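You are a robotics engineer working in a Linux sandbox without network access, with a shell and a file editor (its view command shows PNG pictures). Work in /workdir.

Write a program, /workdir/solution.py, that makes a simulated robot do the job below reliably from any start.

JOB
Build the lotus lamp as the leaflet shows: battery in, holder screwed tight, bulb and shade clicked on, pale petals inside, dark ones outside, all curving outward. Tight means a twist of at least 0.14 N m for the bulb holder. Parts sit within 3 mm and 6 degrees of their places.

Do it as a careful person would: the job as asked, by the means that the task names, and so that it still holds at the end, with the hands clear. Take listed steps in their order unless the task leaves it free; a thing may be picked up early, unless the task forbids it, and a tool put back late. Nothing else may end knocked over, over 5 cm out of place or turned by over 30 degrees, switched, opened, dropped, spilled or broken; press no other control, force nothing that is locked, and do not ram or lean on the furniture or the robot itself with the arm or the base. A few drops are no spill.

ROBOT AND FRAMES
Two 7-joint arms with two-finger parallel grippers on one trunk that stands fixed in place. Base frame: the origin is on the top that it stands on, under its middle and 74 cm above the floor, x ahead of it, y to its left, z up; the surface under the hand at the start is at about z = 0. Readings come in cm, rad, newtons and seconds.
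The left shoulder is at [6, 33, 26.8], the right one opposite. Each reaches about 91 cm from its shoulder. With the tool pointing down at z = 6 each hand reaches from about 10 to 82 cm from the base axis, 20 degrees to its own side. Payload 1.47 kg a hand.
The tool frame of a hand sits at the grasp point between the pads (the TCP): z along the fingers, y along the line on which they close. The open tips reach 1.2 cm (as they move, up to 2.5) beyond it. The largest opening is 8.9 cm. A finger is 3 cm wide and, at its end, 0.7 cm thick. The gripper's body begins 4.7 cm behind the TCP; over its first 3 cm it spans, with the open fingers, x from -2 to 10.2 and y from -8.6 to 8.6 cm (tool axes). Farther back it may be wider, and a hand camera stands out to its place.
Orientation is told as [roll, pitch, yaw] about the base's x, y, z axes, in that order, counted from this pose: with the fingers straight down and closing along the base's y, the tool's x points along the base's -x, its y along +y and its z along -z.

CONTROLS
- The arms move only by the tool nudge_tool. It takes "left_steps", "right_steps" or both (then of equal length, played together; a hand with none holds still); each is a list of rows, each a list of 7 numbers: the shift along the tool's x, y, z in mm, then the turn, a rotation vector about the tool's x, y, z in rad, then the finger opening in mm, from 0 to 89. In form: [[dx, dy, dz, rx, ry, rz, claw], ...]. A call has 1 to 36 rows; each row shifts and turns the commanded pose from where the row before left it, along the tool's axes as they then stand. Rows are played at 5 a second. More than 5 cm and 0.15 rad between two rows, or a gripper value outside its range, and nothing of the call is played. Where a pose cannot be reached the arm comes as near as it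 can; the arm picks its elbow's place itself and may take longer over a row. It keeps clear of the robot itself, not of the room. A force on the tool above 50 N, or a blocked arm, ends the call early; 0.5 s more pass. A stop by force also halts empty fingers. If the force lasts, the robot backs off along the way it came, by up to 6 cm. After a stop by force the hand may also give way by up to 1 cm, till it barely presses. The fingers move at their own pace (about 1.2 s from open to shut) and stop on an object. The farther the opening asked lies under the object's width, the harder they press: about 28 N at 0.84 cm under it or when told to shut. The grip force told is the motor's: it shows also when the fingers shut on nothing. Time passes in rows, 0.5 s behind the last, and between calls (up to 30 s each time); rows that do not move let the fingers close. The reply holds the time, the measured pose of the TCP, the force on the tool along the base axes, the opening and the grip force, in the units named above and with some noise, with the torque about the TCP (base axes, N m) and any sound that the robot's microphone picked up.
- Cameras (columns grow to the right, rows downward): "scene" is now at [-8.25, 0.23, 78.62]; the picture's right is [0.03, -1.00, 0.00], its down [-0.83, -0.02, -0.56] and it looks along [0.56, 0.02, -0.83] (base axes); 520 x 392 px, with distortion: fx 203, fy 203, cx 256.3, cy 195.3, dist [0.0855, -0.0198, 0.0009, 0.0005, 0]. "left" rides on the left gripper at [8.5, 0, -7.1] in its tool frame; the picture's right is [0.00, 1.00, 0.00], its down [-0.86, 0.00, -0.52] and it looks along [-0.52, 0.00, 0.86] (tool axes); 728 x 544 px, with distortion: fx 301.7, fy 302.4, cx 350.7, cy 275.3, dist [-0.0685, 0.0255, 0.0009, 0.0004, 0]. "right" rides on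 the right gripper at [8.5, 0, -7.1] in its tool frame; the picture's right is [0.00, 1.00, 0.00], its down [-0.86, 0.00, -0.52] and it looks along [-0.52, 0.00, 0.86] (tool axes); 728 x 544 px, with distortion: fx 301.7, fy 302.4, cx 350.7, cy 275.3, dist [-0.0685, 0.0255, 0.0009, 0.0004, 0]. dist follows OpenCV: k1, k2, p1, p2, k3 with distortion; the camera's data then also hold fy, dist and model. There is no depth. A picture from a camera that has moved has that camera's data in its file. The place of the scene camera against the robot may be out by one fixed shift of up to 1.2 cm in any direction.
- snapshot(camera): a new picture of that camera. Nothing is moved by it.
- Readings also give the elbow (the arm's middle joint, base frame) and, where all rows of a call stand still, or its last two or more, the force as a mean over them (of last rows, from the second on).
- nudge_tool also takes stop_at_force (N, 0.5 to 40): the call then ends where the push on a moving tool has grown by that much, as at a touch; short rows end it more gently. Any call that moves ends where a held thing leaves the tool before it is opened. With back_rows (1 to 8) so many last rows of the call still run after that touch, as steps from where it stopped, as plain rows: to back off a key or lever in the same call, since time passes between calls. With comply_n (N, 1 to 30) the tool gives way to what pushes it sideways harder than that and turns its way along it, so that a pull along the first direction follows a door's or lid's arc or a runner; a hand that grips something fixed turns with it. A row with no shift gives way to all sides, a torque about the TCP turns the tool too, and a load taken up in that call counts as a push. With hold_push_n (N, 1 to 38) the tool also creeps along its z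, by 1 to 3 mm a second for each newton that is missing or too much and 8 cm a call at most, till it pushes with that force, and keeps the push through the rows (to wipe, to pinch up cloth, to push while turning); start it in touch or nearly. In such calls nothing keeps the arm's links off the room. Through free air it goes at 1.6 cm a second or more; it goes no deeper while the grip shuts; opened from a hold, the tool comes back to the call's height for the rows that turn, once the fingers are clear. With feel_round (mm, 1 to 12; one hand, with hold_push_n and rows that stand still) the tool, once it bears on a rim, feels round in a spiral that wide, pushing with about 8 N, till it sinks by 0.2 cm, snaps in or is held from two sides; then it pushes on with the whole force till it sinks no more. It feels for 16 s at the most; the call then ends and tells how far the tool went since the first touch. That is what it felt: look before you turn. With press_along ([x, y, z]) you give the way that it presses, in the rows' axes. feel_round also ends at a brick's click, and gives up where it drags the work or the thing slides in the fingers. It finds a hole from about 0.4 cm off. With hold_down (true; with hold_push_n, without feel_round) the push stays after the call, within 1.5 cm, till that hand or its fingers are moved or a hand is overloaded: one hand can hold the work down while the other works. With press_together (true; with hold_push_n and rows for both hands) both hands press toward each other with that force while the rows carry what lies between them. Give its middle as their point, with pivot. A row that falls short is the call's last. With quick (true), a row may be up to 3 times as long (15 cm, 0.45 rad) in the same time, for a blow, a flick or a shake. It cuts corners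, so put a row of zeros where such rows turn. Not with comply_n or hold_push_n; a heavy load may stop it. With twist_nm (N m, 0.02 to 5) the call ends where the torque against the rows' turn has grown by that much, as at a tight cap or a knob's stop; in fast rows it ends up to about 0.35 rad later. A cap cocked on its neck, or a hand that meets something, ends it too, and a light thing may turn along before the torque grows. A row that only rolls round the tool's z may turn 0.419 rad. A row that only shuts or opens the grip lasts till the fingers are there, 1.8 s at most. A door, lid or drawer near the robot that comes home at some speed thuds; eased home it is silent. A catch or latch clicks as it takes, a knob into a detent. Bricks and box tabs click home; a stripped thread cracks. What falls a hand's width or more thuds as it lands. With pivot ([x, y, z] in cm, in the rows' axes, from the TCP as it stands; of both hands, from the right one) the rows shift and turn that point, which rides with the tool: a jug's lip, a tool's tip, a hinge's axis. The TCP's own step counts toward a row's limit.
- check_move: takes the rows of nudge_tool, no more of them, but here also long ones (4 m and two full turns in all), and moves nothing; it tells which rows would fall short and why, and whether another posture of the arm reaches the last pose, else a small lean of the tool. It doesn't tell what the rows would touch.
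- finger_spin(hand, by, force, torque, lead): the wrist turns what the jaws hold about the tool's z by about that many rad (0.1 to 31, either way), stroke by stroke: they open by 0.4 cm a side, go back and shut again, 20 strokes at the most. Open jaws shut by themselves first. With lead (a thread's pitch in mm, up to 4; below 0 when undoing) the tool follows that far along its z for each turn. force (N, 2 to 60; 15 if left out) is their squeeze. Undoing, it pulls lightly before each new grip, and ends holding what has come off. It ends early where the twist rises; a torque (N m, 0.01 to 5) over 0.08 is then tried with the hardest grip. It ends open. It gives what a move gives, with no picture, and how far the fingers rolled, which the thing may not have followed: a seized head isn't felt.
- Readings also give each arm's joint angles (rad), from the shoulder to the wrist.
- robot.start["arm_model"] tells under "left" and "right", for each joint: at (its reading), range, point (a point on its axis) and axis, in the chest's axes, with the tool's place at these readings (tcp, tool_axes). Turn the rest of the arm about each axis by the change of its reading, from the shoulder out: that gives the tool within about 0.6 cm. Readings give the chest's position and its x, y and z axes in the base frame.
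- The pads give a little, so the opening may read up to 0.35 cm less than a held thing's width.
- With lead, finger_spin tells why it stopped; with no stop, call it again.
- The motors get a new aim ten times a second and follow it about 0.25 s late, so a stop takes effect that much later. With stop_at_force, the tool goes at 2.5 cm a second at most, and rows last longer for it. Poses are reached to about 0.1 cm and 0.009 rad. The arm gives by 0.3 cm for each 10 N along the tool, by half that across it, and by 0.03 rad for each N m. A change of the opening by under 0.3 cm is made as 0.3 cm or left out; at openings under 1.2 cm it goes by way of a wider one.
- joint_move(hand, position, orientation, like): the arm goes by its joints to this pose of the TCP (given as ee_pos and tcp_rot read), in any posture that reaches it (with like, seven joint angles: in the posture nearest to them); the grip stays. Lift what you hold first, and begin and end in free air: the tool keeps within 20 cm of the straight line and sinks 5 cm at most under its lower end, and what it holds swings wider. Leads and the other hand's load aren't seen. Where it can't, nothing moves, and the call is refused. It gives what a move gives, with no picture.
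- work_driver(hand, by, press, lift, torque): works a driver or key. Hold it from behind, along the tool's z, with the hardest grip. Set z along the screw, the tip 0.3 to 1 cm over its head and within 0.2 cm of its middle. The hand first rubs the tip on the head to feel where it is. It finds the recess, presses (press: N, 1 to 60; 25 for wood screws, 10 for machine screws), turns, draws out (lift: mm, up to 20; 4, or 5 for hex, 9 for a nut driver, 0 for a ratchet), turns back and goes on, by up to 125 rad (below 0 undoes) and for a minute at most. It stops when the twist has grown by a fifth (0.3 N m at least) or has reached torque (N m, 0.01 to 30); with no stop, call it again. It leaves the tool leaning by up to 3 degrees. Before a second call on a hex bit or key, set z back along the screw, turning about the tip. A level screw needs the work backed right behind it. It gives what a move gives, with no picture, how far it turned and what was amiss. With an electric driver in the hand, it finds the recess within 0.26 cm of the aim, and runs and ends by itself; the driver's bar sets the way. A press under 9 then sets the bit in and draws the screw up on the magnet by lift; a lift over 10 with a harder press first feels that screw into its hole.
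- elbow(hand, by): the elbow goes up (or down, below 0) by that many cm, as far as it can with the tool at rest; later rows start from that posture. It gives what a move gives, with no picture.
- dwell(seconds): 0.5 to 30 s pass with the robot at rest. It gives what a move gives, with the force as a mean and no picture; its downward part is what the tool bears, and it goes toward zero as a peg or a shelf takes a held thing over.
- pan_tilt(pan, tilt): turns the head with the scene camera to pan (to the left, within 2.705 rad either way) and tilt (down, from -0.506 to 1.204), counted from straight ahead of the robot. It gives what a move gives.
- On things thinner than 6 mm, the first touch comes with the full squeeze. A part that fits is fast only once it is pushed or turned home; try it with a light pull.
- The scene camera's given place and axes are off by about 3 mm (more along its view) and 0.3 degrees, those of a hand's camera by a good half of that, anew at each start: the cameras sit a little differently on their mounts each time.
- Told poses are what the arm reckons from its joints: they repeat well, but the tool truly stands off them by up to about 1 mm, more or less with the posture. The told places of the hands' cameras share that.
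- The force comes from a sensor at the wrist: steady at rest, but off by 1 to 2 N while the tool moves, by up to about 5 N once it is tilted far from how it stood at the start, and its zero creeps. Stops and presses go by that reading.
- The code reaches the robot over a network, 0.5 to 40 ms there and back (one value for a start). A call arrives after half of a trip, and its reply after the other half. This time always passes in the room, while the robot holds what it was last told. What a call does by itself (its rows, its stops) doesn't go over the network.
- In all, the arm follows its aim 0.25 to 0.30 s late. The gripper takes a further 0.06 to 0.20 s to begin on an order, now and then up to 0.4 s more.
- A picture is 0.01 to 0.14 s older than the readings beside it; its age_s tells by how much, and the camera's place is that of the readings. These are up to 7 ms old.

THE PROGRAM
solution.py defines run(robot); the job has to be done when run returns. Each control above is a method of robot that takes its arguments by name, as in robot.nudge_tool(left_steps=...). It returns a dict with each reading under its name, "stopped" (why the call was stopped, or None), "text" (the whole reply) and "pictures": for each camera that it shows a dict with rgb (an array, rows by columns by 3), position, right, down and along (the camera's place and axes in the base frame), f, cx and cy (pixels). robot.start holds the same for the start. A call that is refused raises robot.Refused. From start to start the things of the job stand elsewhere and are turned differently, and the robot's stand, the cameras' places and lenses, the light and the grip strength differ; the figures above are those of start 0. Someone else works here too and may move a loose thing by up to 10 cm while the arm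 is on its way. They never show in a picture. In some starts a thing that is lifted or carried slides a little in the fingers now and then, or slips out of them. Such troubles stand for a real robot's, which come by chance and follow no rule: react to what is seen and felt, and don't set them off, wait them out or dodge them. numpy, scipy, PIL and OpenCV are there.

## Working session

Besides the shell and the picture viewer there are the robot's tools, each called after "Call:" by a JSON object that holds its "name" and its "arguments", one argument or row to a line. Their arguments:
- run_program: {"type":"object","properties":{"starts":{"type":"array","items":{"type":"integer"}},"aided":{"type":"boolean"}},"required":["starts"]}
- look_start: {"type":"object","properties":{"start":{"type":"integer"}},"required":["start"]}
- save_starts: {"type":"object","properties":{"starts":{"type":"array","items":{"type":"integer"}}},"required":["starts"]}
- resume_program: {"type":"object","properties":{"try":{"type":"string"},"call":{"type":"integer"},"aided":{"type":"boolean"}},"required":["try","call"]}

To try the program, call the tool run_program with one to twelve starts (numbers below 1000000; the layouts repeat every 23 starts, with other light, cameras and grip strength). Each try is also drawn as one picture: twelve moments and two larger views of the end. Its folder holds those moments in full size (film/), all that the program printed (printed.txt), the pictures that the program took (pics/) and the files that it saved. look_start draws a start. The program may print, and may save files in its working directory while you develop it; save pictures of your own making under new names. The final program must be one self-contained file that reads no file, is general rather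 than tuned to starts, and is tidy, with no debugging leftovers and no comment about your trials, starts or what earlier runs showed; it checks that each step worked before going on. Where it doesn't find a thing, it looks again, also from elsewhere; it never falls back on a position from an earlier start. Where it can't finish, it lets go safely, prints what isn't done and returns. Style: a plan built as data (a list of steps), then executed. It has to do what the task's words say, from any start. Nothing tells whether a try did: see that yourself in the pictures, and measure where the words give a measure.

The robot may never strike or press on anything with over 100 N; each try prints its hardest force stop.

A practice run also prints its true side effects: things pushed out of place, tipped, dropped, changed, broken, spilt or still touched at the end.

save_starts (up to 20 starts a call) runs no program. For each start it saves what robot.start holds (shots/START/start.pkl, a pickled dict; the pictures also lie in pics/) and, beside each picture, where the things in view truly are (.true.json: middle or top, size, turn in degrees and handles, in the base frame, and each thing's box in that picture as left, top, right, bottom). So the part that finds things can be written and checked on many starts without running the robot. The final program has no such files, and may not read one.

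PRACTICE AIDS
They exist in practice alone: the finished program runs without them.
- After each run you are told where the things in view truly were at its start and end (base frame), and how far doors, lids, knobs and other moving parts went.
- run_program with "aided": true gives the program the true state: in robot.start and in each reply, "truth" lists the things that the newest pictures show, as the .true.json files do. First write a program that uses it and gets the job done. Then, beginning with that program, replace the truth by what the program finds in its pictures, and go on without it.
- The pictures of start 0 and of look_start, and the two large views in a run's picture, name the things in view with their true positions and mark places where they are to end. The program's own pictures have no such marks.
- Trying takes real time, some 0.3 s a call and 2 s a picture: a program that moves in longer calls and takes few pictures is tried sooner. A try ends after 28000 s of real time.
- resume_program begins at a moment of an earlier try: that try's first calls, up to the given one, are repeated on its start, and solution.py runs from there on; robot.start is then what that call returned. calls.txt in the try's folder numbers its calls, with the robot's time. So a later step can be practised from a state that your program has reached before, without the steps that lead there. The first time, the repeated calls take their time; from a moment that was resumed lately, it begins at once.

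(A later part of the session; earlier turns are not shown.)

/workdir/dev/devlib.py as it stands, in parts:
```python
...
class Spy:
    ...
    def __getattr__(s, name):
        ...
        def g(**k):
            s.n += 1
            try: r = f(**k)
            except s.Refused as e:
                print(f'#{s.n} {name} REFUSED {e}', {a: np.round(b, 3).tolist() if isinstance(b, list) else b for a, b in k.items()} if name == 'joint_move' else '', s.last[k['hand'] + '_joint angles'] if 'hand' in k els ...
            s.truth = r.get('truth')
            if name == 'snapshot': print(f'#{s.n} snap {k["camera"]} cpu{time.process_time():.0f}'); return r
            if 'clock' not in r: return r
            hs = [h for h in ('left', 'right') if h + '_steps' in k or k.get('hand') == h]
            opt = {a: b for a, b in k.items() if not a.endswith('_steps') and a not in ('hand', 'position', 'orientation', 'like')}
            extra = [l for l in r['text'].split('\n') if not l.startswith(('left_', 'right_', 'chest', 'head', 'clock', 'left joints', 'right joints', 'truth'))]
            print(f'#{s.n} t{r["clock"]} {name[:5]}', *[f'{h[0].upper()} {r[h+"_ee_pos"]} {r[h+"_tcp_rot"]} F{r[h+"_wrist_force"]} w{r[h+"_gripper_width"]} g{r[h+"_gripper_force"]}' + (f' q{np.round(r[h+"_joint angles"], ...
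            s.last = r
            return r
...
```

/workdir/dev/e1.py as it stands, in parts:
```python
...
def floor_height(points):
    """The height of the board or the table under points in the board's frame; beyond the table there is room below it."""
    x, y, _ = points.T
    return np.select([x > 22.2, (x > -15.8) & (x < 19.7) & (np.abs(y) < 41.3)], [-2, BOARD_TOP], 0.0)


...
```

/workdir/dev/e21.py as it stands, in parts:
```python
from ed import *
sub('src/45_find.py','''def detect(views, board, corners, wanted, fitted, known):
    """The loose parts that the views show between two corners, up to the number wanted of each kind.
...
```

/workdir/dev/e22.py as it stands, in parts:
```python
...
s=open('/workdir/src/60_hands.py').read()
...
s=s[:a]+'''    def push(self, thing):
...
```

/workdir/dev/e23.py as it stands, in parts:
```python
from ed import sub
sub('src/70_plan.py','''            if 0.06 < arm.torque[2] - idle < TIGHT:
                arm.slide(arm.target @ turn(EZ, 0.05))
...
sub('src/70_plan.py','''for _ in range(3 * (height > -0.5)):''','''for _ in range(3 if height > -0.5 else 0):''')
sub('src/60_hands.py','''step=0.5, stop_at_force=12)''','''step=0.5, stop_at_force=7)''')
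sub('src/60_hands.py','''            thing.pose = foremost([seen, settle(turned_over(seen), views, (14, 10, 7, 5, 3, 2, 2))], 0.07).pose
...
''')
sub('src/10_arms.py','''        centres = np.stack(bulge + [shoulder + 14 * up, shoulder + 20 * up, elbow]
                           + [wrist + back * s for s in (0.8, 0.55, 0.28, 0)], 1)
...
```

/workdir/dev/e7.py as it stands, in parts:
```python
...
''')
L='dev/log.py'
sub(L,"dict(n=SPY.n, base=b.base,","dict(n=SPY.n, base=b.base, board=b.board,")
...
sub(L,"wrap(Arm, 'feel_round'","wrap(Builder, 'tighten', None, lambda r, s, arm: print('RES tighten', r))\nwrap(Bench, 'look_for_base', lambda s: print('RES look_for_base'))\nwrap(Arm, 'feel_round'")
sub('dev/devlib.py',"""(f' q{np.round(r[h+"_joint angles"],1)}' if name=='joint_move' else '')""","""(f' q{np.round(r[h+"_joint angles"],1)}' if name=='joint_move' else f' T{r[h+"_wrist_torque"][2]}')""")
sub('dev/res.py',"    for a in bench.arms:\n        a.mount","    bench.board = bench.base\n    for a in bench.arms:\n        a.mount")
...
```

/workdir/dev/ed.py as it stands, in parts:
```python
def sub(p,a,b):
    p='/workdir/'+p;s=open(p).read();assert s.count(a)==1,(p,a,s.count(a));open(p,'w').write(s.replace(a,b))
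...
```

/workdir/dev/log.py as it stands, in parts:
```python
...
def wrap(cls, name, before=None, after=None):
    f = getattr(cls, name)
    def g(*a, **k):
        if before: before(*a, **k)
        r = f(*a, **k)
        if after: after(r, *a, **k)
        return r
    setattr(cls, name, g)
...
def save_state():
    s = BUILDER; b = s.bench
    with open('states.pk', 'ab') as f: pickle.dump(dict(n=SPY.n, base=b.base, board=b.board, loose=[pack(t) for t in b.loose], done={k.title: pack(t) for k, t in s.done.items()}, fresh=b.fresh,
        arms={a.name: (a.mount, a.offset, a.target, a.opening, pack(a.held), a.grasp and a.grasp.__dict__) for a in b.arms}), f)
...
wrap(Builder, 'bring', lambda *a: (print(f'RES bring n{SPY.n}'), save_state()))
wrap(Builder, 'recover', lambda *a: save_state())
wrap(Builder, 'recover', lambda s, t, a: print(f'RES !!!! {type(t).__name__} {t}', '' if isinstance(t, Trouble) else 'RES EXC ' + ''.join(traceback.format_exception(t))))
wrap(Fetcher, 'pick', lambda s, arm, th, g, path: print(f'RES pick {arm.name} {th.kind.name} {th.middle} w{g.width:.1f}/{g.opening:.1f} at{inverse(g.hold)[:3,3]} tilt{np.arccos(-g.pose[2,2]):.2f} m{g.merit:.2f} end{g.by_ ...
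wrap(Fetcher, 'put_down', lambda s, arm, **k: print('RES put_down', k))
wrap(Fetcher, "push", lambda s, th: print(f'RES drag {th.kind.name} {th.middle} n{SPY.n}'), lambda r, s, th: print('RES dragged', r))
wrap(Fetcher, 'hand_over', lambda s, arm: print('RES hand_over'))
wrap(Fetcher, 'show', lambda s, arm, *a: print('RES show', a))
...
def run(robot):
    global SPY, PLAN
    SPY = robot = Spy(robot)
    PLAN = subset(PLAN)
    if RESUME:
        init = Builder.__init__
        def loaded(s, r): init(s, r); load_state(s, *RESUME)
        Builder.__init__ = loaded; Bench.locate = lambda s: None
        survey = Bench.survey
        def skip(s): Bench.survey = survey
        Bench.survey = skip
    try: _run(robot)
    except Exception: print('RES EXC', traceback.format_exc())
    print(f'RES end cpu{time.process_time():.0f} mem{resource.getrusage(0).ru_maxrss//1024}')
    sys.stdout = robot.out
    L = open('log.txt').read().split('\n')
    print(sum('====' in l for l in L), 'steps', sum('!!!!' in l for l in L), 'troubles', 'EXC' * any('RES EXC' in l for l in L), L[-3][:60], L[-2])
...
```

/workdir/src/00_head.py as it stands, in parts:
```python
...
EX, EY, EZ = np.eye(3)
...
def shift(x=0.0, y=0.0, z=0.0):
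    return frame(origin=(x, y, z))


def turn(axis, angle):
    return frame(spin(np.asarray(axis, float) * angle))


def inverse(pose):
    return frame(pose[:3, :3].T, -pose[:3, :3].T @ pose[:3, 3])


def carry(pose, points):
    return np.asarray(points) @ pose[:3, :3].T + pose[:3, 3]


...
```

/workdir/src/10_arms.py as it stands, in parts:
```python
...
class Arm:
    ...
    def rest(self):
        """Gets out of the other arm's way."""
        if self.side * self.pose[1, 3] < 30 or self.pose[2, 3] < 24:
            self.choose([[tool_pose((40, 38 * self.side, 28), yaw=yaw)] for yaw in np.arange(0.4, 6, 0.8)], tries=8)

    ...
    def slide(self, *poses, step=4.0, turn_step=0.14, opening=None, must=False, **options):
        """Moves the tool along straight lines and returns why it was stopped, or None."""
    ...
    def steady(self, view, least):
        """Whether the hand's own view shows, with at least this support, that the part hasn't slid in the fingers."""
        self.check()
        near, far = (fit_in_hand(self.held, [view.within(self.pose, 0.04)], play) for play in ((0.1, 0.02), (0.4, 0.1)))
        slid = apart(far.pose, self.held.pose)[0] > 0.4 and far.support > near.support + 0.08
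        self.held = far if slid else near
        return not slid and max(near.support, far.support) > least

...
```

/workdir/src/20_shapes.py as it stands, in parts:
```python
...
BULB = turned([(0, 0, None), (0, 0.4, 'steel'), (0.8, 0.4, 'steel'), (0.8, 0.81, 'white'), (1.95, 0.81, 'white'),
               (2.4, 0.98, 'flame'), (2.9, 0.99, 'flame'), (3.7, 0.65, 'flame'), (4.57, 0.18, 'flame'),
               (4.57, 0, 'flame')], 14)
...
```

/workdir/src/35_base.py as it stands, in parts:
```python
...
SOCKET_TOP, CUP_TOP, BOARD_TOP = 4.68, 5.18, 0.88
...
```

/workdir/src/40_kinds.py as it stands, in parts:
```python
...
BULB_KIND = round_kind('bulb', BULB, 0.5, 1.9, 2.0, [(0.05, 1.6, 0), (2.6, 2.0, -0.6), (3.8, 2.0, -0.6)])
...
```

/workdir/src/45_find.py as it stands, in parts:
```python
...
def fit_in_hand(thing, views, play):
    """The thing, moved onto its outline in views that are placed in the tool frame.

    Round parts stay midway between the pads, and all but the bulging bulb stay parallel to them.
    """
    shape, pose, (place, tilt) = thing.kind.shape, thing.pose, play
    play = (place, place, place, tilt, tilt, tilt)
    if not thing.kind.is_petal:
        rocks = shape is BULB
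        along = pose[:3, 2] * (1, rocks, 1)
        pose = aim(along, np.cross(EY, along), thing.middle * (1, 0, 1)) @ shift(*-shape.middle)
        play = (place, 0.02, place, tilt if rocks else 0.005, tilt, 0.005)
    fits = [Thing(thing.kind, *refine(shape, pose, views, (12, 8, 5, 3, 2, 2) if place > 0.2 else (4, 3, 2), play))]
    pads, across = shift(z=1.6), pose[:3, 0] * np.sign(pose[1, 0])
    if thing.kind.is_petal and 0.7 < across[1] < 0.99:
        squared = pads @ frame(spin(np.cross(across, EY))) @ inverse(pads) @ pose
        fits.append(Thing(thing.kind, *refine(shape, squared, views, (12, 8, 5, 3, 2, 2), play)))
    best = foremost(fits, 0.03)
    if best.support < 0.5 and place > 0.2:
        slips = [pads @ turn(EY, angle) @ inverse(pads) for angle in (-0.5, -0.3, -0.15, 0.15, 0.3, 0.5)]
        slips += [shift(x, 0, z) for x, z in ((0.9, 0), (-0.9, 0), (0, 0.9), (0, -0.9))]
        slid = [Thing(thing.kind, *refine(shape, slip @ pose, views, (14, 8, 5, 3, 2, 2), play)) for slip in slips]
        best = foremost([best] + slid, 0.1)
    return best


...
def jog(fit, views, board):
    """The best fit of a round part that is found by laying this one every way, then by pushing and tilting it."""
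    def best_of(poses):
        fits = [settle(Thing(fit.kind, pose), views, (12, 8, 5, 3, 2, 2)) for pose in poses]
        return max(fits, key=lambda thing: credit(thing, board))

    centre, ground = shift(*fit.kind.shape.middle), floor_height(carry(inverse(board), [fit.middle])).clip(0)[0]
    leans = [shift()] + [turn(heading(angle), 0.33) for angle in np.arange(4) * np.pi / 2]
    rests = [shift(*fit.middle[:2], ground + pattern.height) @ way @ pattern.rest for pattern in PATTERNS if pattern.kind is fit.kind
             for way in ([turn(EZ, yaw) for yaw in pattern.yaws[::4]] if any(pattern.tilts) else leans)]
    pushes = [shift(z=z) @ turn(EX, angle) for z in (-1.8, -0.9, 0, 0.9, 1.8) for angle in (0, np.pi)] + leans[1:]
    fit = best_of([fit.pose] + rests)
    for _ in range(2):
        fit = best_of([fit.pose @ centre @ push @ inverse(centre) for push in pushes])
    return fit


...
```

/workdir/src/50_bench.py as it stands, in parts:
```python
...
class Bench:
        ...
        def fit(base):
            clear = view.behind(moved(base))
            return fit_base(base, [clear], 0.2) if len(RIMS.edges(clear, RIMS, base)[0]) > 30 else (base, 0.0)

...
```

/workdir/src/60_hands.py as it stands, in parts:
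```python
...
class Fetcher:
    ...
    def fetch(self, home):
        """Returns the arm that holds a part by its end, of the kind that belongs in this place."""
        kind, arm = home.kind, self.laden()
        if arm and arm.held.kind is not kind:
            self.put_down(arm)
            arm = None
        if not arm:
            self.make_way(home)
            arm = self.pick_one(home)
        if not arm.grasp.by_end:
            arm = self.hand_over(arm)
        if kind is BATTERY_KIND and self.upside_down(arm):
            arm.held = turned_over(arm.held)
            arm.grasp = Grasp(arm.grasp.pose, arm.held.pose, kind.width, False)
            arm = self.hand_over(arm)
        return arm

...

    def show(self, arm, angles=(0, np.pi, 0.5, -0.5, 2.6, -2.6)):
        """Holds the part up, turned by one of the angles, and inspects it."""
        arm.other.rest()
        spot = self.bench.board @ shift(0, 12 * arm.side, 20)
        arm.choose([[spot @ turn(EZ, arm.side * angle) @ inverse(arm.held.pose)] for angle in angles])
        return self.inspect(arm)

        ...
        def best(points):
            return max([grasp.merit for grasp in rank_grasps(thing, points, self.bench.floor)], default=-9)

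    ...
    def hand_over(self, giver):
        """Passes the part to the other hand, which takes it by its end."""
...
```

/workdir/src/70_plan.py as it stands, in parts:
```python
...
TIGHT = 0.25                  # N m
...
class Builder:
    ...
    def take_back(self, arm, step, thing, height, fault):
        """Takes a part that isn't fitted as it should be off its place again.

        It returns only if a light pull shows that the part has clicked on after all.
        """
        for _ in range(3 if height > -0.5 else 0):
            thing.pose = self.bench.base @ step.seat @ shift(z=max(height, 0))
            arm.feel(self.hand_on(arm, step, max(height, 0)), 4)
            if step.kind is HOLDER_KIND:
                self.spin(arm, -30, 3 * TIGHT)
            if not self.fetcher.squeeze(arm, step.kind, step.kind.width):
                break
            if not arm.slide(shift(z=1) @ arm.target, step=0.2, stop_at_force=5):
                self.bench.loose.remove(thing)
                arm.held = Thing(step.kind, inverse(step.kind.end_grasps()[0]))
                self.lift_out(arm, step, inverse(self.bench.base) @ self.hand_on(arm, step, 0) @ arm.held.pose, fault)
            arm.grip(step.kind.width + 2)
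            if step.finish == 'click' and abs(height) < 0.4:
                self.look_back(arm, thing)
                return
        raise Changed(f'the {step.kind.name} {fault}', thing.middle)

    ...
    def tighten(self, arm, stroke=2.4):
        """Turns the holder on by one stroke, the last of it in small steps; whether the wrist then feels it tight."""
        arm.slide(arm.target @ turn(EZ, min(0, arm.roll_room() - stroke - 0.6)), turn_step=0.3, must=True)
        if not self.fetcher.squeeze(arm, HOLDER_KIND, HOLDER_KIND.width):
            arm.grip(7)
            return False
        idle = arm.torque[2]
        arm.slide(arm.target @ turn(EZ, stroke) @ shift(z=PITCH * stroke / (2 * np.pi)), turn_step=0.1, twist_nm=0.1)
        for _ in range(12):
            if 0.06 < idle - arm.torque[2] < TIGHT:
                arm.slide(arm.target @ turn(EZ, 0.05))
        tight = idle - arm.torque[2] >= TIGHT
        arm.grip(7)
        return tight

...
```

View /workdir/v/a.png

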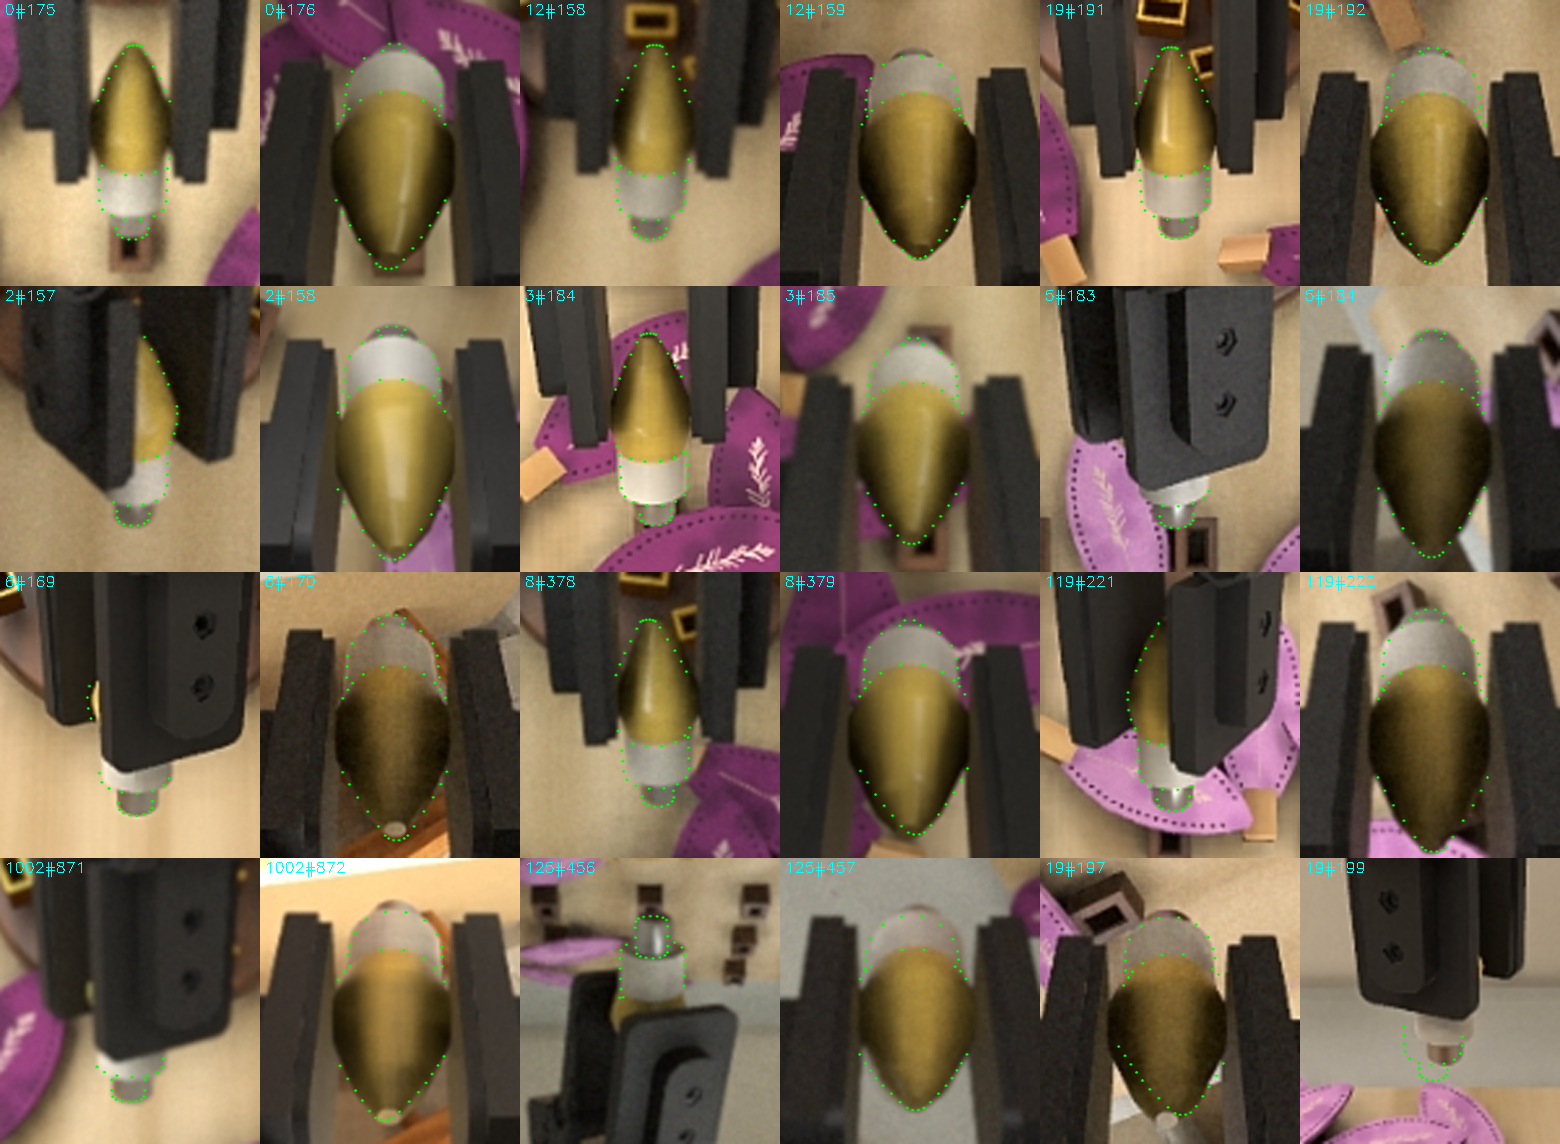

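```bash
cd /workdir/dev; cat > e24.py <<'E'
from ed import sub
sub('src/70_plan.py','''            if 0.06 < idle - arm.torque[2] < TIGHT:
                arm.slide(arm.target @ turn(EZ, 0.05))
        tight = idle - arm.torque[2] >= TIGHT
''','''            if 0.06 < abs(arm.torque[2] - idle) < TIGHT:
                arm.slide(arm.target @ turn(EZ, 0.05))
        tight = abs(arm.torque[2] - idle) >= TIGHT
''')
sub('src/70_plan.py','''        for _ in range(3 if height > -0.5 else 0):
''','''        toppled = shift(z=step.rim + step.kind.width / 2) @ turn(EY, np.pi / 2) @ shift(*-step.kind.shape.middle)
        thing.pose = self.bench.base @ step.seat @ toppled
        for _ in range(3 if height > -0.5 else 0):
''')
sub('src/45_find.py','''    centre, ground = shift(*fit.kind.shape.middle), floor_height(carry(inverse(board), [fit.middle])).clip(0)[0]
''','''    centre, lowest = shift(*fit.kind.shape.middle), fit.points[:, 2].min()
    ground = lowest if lowest > SOCKET_TOP else floor_height(carry(inverse(board), [fit.middle])).clip(0)[0]
''')
sub('src/45_find.py','''    if best.support < 0.5 and place > 0.2:
''','''    if best.support < 0.5 and place > 0.2 and (shape is not BULB or len(views) > 1):
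''')
sub('src/10_arms.py','''        self.held = far if slid else near
''','''        self.held = near
''')
sub('src/60_hands.py','''            arm = self.hand_over(arm)
        return arm

    def upside_down''','''            arm = self.hand_over(arm)
        if kind is BULB_KIND:
            self.show(arm)
        return arm

    def upside_down''')
sub('src/60_hands.py','''    def show(self, arm, angles=(0, np.pi, 0.5, -0.5, 2.6, -2.6)):
        """Holds the part up, turned by one of the angles, and inspects it."""
        arm.other.rest()
''','''    def show(self, arm, angles=None):
        """Holds the part up, turned by one of the angles, and inspects it: a petal by its face, a round part between the fingers."""
        angles = angles or ((0, np.pi, 0.5, -0.5, 2.6, -2.6) if arm.held.kind.is_petal else (1.57, -1.57, 1.3, -1.3, 1.85, -1.85))
        arm.other.rest()
''')
sub('dev/devlib.py','''(f' q{np.round(r[h+"_joint angles"],1)}' if name=='joint_move' else f' T{r[h+"_wrist_torque"][2]}')''','''f' T{r[h+"_wrist_torque"][2]} q{np.round(r[h+"_joint angles"],2)}\'''')
sub('dev/log.py','''wrap(Builder, 'recover', lambda *a: save_state())
''','''wrap(Builder, 'recover', lambda *a: save_state())
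class Enough(BaseException): pass
def _enough(s, t, attempt):
    if attempt > 5 or s.body.reply['clock'] > 2100 or attempt > 1 and 'tight' in str(t): raise Enough()
wrap(Builder, 'recover', _enough)
''')
sub('dev/log.py','''    except Exception: print('RES EXC', traceback.format_exc())
''','''    except Enough: print('gave up early')
    except Exception: print('RES EXC', traceback.format_exc())
''')
E
python3 e24.py; cat t_32.py; grep -E "RES stock|RES base \[" ../runs/044_start1002/log.txt | head -3; grep -n "RES stock" ../runs/044_start125/log.txt | head
```

```text
from off import *
R=Run(sys.argv[1]);n=int(sys.argv[2]);st=R.at(n,'stock')[0];prev=[t for t in R.things if t['tag']=='stock' and t['n']<n][-1]
vs=[R.view(k) for k in st['views']];loose=[Thing(KD[a],T,s) for a,T,s in st['loose']];old=[Thing(KD[a],T,s) for a,T,s in prev['loose']]
for t in loose:
    if np.abs(t.middle[:2]-st['centre']).max()<22: print(t.kind.name,t.middle,round(t.support,2))
ims=[]
for v in vs:
    im=v.rgb[...,::-1].copy();im[v.free==0]//=2
    for t in loose:
        for u in outline(v,t.kind.shape,t.pose)[1]: cv2.circle(im,(int(u[0]),int(u[1])),1,(0,255,0),-1)
    ims.append(im)
mont(ims,2)
RES base [44.05  2.07 -0.01] [-0.  0. -0.] [array([-0.11,  0.04,  0.  ]), array([ 0.11, -0.04, -0.  ])]
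RES stock [43.05  2.07] [1, 1, 1, 1, 8, 8] cpu55 mem252
RES stock [ 60.07 -33.93] [0, 1, 1, 1, 8, 8] cpu73 mem252
801:RES stock [43.07  2.  ] [1, 1, 1, 1, 8, 8] cpu57 mem239
978:RES stock [ 44.77 -13.9 ] [0, 1, 1, 1, 8, 8] cpu70 mem239
1420:RES stock [ 60.05 -28.01] [0, 1, 1, 1, 8, 8] cpu84 mem239
1543:RES stock [58.17 49.99] [0, 0, 1, 1, 8, 8] cpu90 mem239
1989:RES stock [58.11 11.92] [0, 0, 1, 1, 8, 8] cpu111 mem239
2128:RES stock [43.84  2.01] [0, 0, 0, 1, 8, 8] cpu122 mem239
2792:RES stock [43.07  2.  ] [0, 0, 0, 1, 8, 8] cpu168 mem258
3456:RES stock [43.07  2.  ] [0, 0, 0, 1, 8, 8] cpu214 mem282
4021:RES stock [43.07  2.  ] [0, 0, 0, 1, 8, 8] cpu254 mem282
4538:RES stock [43.07  2.  ] [0, 0, 0, 1, 8, 8] cpu293 mem282
```

```bash
cd /workdir; ls; wc -l src/*.py dev/devlib.py dev/log.py; cat mk.sh; ls runs | tail -20
```

```text
__pycache__
dev
mk.sh
mont.py
pics
runs
shots
solution.py
src
start0
tr.py
v
   116 src/00_head.py
   432 src/10_arms.py
   126 src/20_shapes.py
   202 src/30_views.py
   128 src/35_base.py
   173 src/40_kinds.py
   348 src/45_find.py
   164 src/50_bench.py
   372 src/60_hands.py
   290 src/70_plan.py
    36 dev/devlib.py
   122 dev/log.py
  2509 total
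#!/bin/bash
cd /workdir; cat "$@" > solution.py; python3 -m py_compile solution.py
039_start116
039_start117
039_start119
039_start124
039_start125
039_start135
040_start116
040_start117
040_start119
040_start121
040_start124
040_start125
040_start126
040_start129
040_start130
040_start135
044_start1002
044_start117
044_start125
044_start139
```

```bash
cd /workdir; cat src/70_plan.py
```

```text
# ---------------------------------------------------------------------------- the plan

@dataclass(eq=False)
class Step:
    """One part to fit. Heights are counted from its seat."""
    title: str
    kind: Kind
    seat: np.ndarray          # the part's pose when it is home, in the frame of the lamp's base
    rim: float                # the height at which it meets its place
    rest: float               # the height down to which it is lowered
    finish: str               # what is then done to it
    standoff: float = 0.0     # how far outside of its place it comes down, to pass the parts that are there


PLAN = [Step('battery in', BATTERY_KIND, shift(z=2.9), 2.3, 0.6, 'drop_in'),
        Step('holder screwed tight', HOLDER_KIND, shift(z=4.05), 2.3, 0.95, 'screw'),
        Step('bulb clicked on', BULB_KIND, shift(z=7.15), 0.8, 0.1, 'click'),
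        Step('shade clicked on', SHADE_KIND, shift(z=7.0), 1.0, 0.1, 'click')]
PLAN += [Step(f'{kind.name} in socket {k + 1}', kind, SOCKETS[kind.shape][k] @ shift(z=-1.78), 1.78, 0.0, 'leave', standoff)
         for kind, standoff in ((PALE_KIND, 0.0), (DARK_KIND, 2.0)) for k in (0, 2, 4, 6, 1, 3, 5, 7)]

ATTEMPTS = 12
TIGHT = 0.25                  # N m
PITCH = 0.2                   # of the holder's thread
LIGHT, FIRM = 3, 28           # N


class Builder:
    """Carries out the plan's steps and checks each."""

    def __init__(self, robot):
        self.body = Body(robot)
        self.bench = Bench(self.body)
        self.fetcher = Fetcher(self.bench, [Thing(step.kind, step.seat) for step in PLAN])
        self.done, self.setbacks = {}, 0              # setbacks: with the part that is in hand

    def carry_out(self, step):
        """Tries the step until it has worked; whether it has."""
        trouble, self.setbacks, self.fetcher.misses = None, 0, []
        for attempt in range(ATTEMPTS):
            try:
                if trouble:
                    self.recover(trouble, attempt)
                arm = self.fetcher.fetch(Thing(step.kind, self.bench.base @ step.seat))
                self.lower(arm, step, self.bring(arm, step))
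                self.note_fitted(step, getattr(self, step.finish)(arm, step))
                return True
            except Exception as error:
                trouble = error
                print(f'{step.title}: {trouble}')
        return False

    def note_fitted(self, step, thing):
        self.bench.loose.remove(thing)
        thing.pose = self.bench.base @ step.seat
        self.bench.fitted.append(thing)
        self.bench.update()
        self.done[step] = thing

    def stand_back(self):
        """Takes the hands back from what they are at, and returns the spots where a part was lost."""
        spots = []
        for arm in self.bench.arms:
            arm.target = arm.pose
            if arm.held and not arm.holds:
                arm.held = None
                spots.append(arm.pose[:3, 3])
        for arm in sorted(self.bench.arms, key=lambda arm: bool(arm.held)):
            if not arm.held and arm.holds:
                arm.grip(arm.width + 1.2)
            if arm.room(arm.joints[None])[0] < 1.5:
                arm.ease(arm.pose @ shift(z=-8))
        return spots

    def recover(self, trouble, attempt):
        """Gets the hands clear and finds out afresh what the trouble has put in doubt."""
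        for spot in self.stand_back() + ([trouble.spot] if isinstance(trouble, Changed) else []):
            self.bench.search(spot)
        if isinstance(trouble, Missing):
            self.bench.survey(30 + 3 * (attempt % 2), 2 * (attempt % 4) - 2)
        if isinstance(trouble, Misfit):
            self.bench.look_for_base()
        arm = self.fetcher.laden()
        self.setbacks = self.setbacks + 1 if arm else 0
        if arm and (isinstance(trouble, Awkward) or self.setbacks > 2):
            self.fetcher.put_down(arm)
            self.setbacks = 0
        elif arm and arm.grasp.by_end:
            self.fetcher.show(arm)

    def tool_over(self, arm, seat, height, standoff=0.0):
        return self.bench.base @ seat @ shift(0, standoff, height) @ inverse(arm.held.pose)

    def bring(self, arm, step):
        """Carries the part to just over its place; returns the seat, turned as suits the arm."""
        bench = self.bench
        seats = [step.seat @ turn(EZ, angle) for angle in ([0] if step.kind.is_petal else np.arange(0, 6.2, 0.5))]
        top = max([thing.points[:, 2].max() for thing in bench.fitted] + [6])
        heights = [top + 2 - step.seat[2, 3]] + [8, 5.5] * (step.standoff > 0)
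        options = list(itertools.product(heights, seats))
        for least in (0.42, 0.25, 0.15):
            arm.other.rest()
            paths = [[self.tool_over(arm, seat, height, step.standoff), self.tool_over(arm, seat, 0)] for height, seat in options]
            best = arm.choose(paths, [-0.2 * height for height, _ in options])
            if best is None:
                self.fetcher.misses.append(arm)
                raise Awkward(f'the {arm.name} hand finds no way to the lamp')
            seat, near = options[best][1], step.rim + 1.2
            if self.look_ahead(arm, least):
                arm.slide(self.tool_over(arm, seat, near, step.standoff), self.tool_over(arm, seat, near), step=2, must=True)
                if self.look_ahead(arm, least):
                    return seat
                arm.slide(self.tool_over(arm, seat, near, step.standoff), paths[best][0], step=2, must=True)
            self.fetcher.show(arm)
        raise Trouble(f'the {step.kind.name} keeps sliding in the fingers')

    def look_ahead(self, arm, least):
        """Looks at the part in hand and at the lamp below; whether the part sits as it did."""
        view, before = arm.look(), self.bench.base
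        steady = arm.steady(view, least)
        self.bench.follow_base(view.behind([Thing(arm.held.kind, arm.pose @ arm.held.pose)]))
        if apart(before, self.bench.base)[0] > 1.5:
            raise Trouble('the lamp has moved')
        return steady

    def lower(self, arm, step, seat):
        """Lets the part down into its place, feeling round for it if it lands on the rim."""
        def too_high():
            arm.check()
            return (inverse(self.bench.base @ seat) @ arm.pose @ arm.held.pose)[2, 3] > step.rest + 0.4

        arm.ease(self.tool_over(arm, seat, step.rim + 0.9))
        arm.slide(self.tool_over(arm, seat, step.rim + 0.5))
        arm.bear(self.tool_over(arm, seat, step.rest - 0.45), LIGHT)
        if too_high():
            arm.feel_round()
        if too_high():
            self.lift_out(arm, step, seat, 'does not go in')

    def lift_out(self, arm, step, seat, fault):
        """Gives up this attempt, with the part in hand and clear of the lamp."""
        arm.ease(shift(z=step.rim + 1.2) @ arm.target, 0.7)
        above = self.tool_over(arm, seat, step.rim + 1.2, step.standoff)
        arm.slide(above, shift(z=9) @ above, step=2)
        raise Misfit(f'the {step.kind.name} {fault}')

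    def look_back(self, arm, thing):
        """Takes the open hand back from the part, and returns its view of it."""
        arm.ease(arm.target @ shift(z=-5))
        arm.slide(shift(z=4) @ arm.target, opening=FULL_OPEN)
        view = arm.look()
        self.bench.follow_base(view.behind([thing]))
        return view

    def touch(self, arm, step, force):
        """Presses the part with the shut fingertips, and returns how far above its seat it then is."""
        top = self.bench.base @ step.seat @ shift(z=step.kind.shape.points[:, 2].max())
        on_top = aim(-EZ, arm.pose[:3, 0], top[:3, 3]) @ shift(z=-tip_reach(0))
        arm.slide(shift(z=step.rim + 1.2) @ on_top, step=1.5, must=True)
        arm.grip(0)
        arm.bear(shift(z=-0.8) @ on_top, force, straight=force > LIGHT)
        height = arm.pose[2, 3] - on_top[2, 3]
        arm.slide(shift(z=1) @ on_top, step=0.4)
        arm.slide(shift(z=step.rim + 3) @ on_top)
        arm.grip(step.kind.width + 2)
        return height

    def hand_on(self, arm, step, height):
        """The tool's pose, turned as it is now, in the end grasp on a round part that stands this high over its seat."""
        tips = self.bench.base @ step.seat @ shift(z=height) @ step.kind.tips
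        return aim(-EZ, arm.pose[:3, 0], tips[:3, 3]) @ shift(z=-tip_reach(step.kind.width))

    def take_back(self, arm, step, thing, height, fault):
        """Takes a part that isn't fitted as it should be off its place again.

        It returns only if a light pull shows that the part has clicked on after all.
        """
        toppled = shift(z=step.rim + step.kind.width / 2) @ turn(EY, np.pi / 2) @ shift(*-step.kind.shape.middle)
        thing.pose = self.bench.base @ step.seat @ toppled
        for _ in range(3 if height > -0.5 else 0):
            thing.pose = self.bench.base @ step.seat @ shift(z=max(height, 0))
            arm.feel(self.hand_on(arm, step, max(height, 0)), 4)
            if step.kind is HOLDER_KIND:
                self.spin(arm, -30, 3 * TIGHT)
            if not self.fetcher.squeeze(arm, step.kind, step.kind.width):
                break
            if not arm.slide(shift(z=1) @ arm.target, step=0.2, stop_at_force=5):
                self.bench.loose.remove(thing)
                arm.held = Thing(step.kind, inverse(step.kind.end_grasps()[0]))
                self.lift_out(arm, step, inverse(self.bench.base) @ self.hand_on(arm, step, 0) @ arm.held.pose, fault)
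            arm.grip(step.kind.width + 2)
            if step.finish == 'click' and abs(height) < 0.4:
                self.look_back(arm, thing)
                return
        raise Changed(f'the {step.kind.name} {fault}', thing.middle)

    def spin(self, arm, angle, torque):
        """Spins the holder on or off by about this angle; whether it was stopped by this torque."""
        reply = self.body.call('finger_spin', hand=arm.name, by=angle, force=25, torque=torque,
                               lead=10 * PITCH * np.sign(angle))
        arm.target, arm.opening = arm.pose, arm.width
        return 'torque asked' in str(reply['stopped'])

    def tighten(self, arm, stroke=2.4):
        """Turns the holder on by one stroke, the last of it in small steps; whether the wrist then feels it tight."""
        arm.slide(arm.target @ turn(EZ, min(0, arm.roll_room() - stroke - 0.6)), turn_step=0.3, must=True)
        if not self.fetcher.squeeze(arm, HOLDER_KIND, HOLDER_KIND.width):
            arm.grip(7)
            return False
        idle = arm.torque[2]
        arm.slide(arm.target @ turn(EZ, stroke) @ shift(z=PITCH * stroke / (2 * np.pi)), turn_step=0.1, twist_nm=0.1)
        for _ in range(12):
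            if 0.06 < abs(arm.torque[2] - idle) < TIGHT:
                arm.slide(arm.target @ turn(EZ, 0.05))
        tight = abs(arm.torque[2] - idle) >= TIGHT
        arm.grip(7)
        return tight

    def drop_in(self, arm, step):
        thing = self.bench.release(arm)
        self.look_back(arm, thing)
        height = self.touch(arm, step, LIGHT)
        if abs(height) > 0.3:
            self.take_back(arm, step, thing, height, 'is not at its height')
        return thing

    def screw(self, arm, step):
        thing = self.bench.release(arm)
        arm.grip(7)
        arm.ease(self.hand_on(arm, step, step.rest - 0.1))
        tight = self.spin(arm, 15.5, TIGHT) or any(self.tighten(arm) for _ in range(5))
        self.look_back(arm, thing)
        height = self.touch(arm, step, LIGHT)
        if abs(height) > 0.3 or not tight:
            self.take_back(arm, step, thing, height, 'does not come tight at its height')
        return thing

    def click(self, arm, step):
        thing, snaps = self.bench.release(arm), self.body.snaps
        self.look_back(arm, thing)
        for _ in range(3):
            height = self.touch(arm, step, FIRM)
            if self.body.snaps > snaps:
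                return thing
            if abs(height) > 0.4:
                break
        self.take_back(arm, step, thing, height, 'does not click')
        return thing

    def leave(self, arm, step):
        thing = self.bench.release(arm)
        if not self.in_place(step, [self.look_back(arm, thing)]):
            raise Changed(f'the {step.kind.name} does not stand in its socket', thing.middle)
        return thing

    def in_place(self, step, views):
        home = Thing(step.kind, self.bench.base @ step.seat)
        seen = settle(home, views, (10, 6, 4, 2, 2), (0.2, 0.05))
        return seen.support > 0.25 and filled(seen, views)[1] > 0.5 and np.linalg.norm(seen.middle - home.middle) < 0.8

    def build(self):
        self.bench.locate()
        self.bench.survey()
        for step in PLAN:
            if not self.carry_out(step):
                return

    def stand_down(self):
        """Leaves the hands empty and clear of the lamp."""
        for _ in range(3 * (self.bench.base is not None)):
            try:
                self.stand_back()
                if self.fetcher.laden():
                    self.fetcher.put_down(self.fetcher.laden())
                for arm in self.bench.arms:
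                    arm.rest()
                return
            except Trouble as trouble:
                print(f'standing down: {trouble}')


def run(robot):
    builder = Builder(robot)
    try:
        builder.build()
    except Trouble as trouble:
        print(trouble)
    builder.stand_down()
    left = [step.title for step in PLAN if step not in builder.done]
    print(f'Not done: {", ".join(left)}.' if left else 'The lamp is built.')
```

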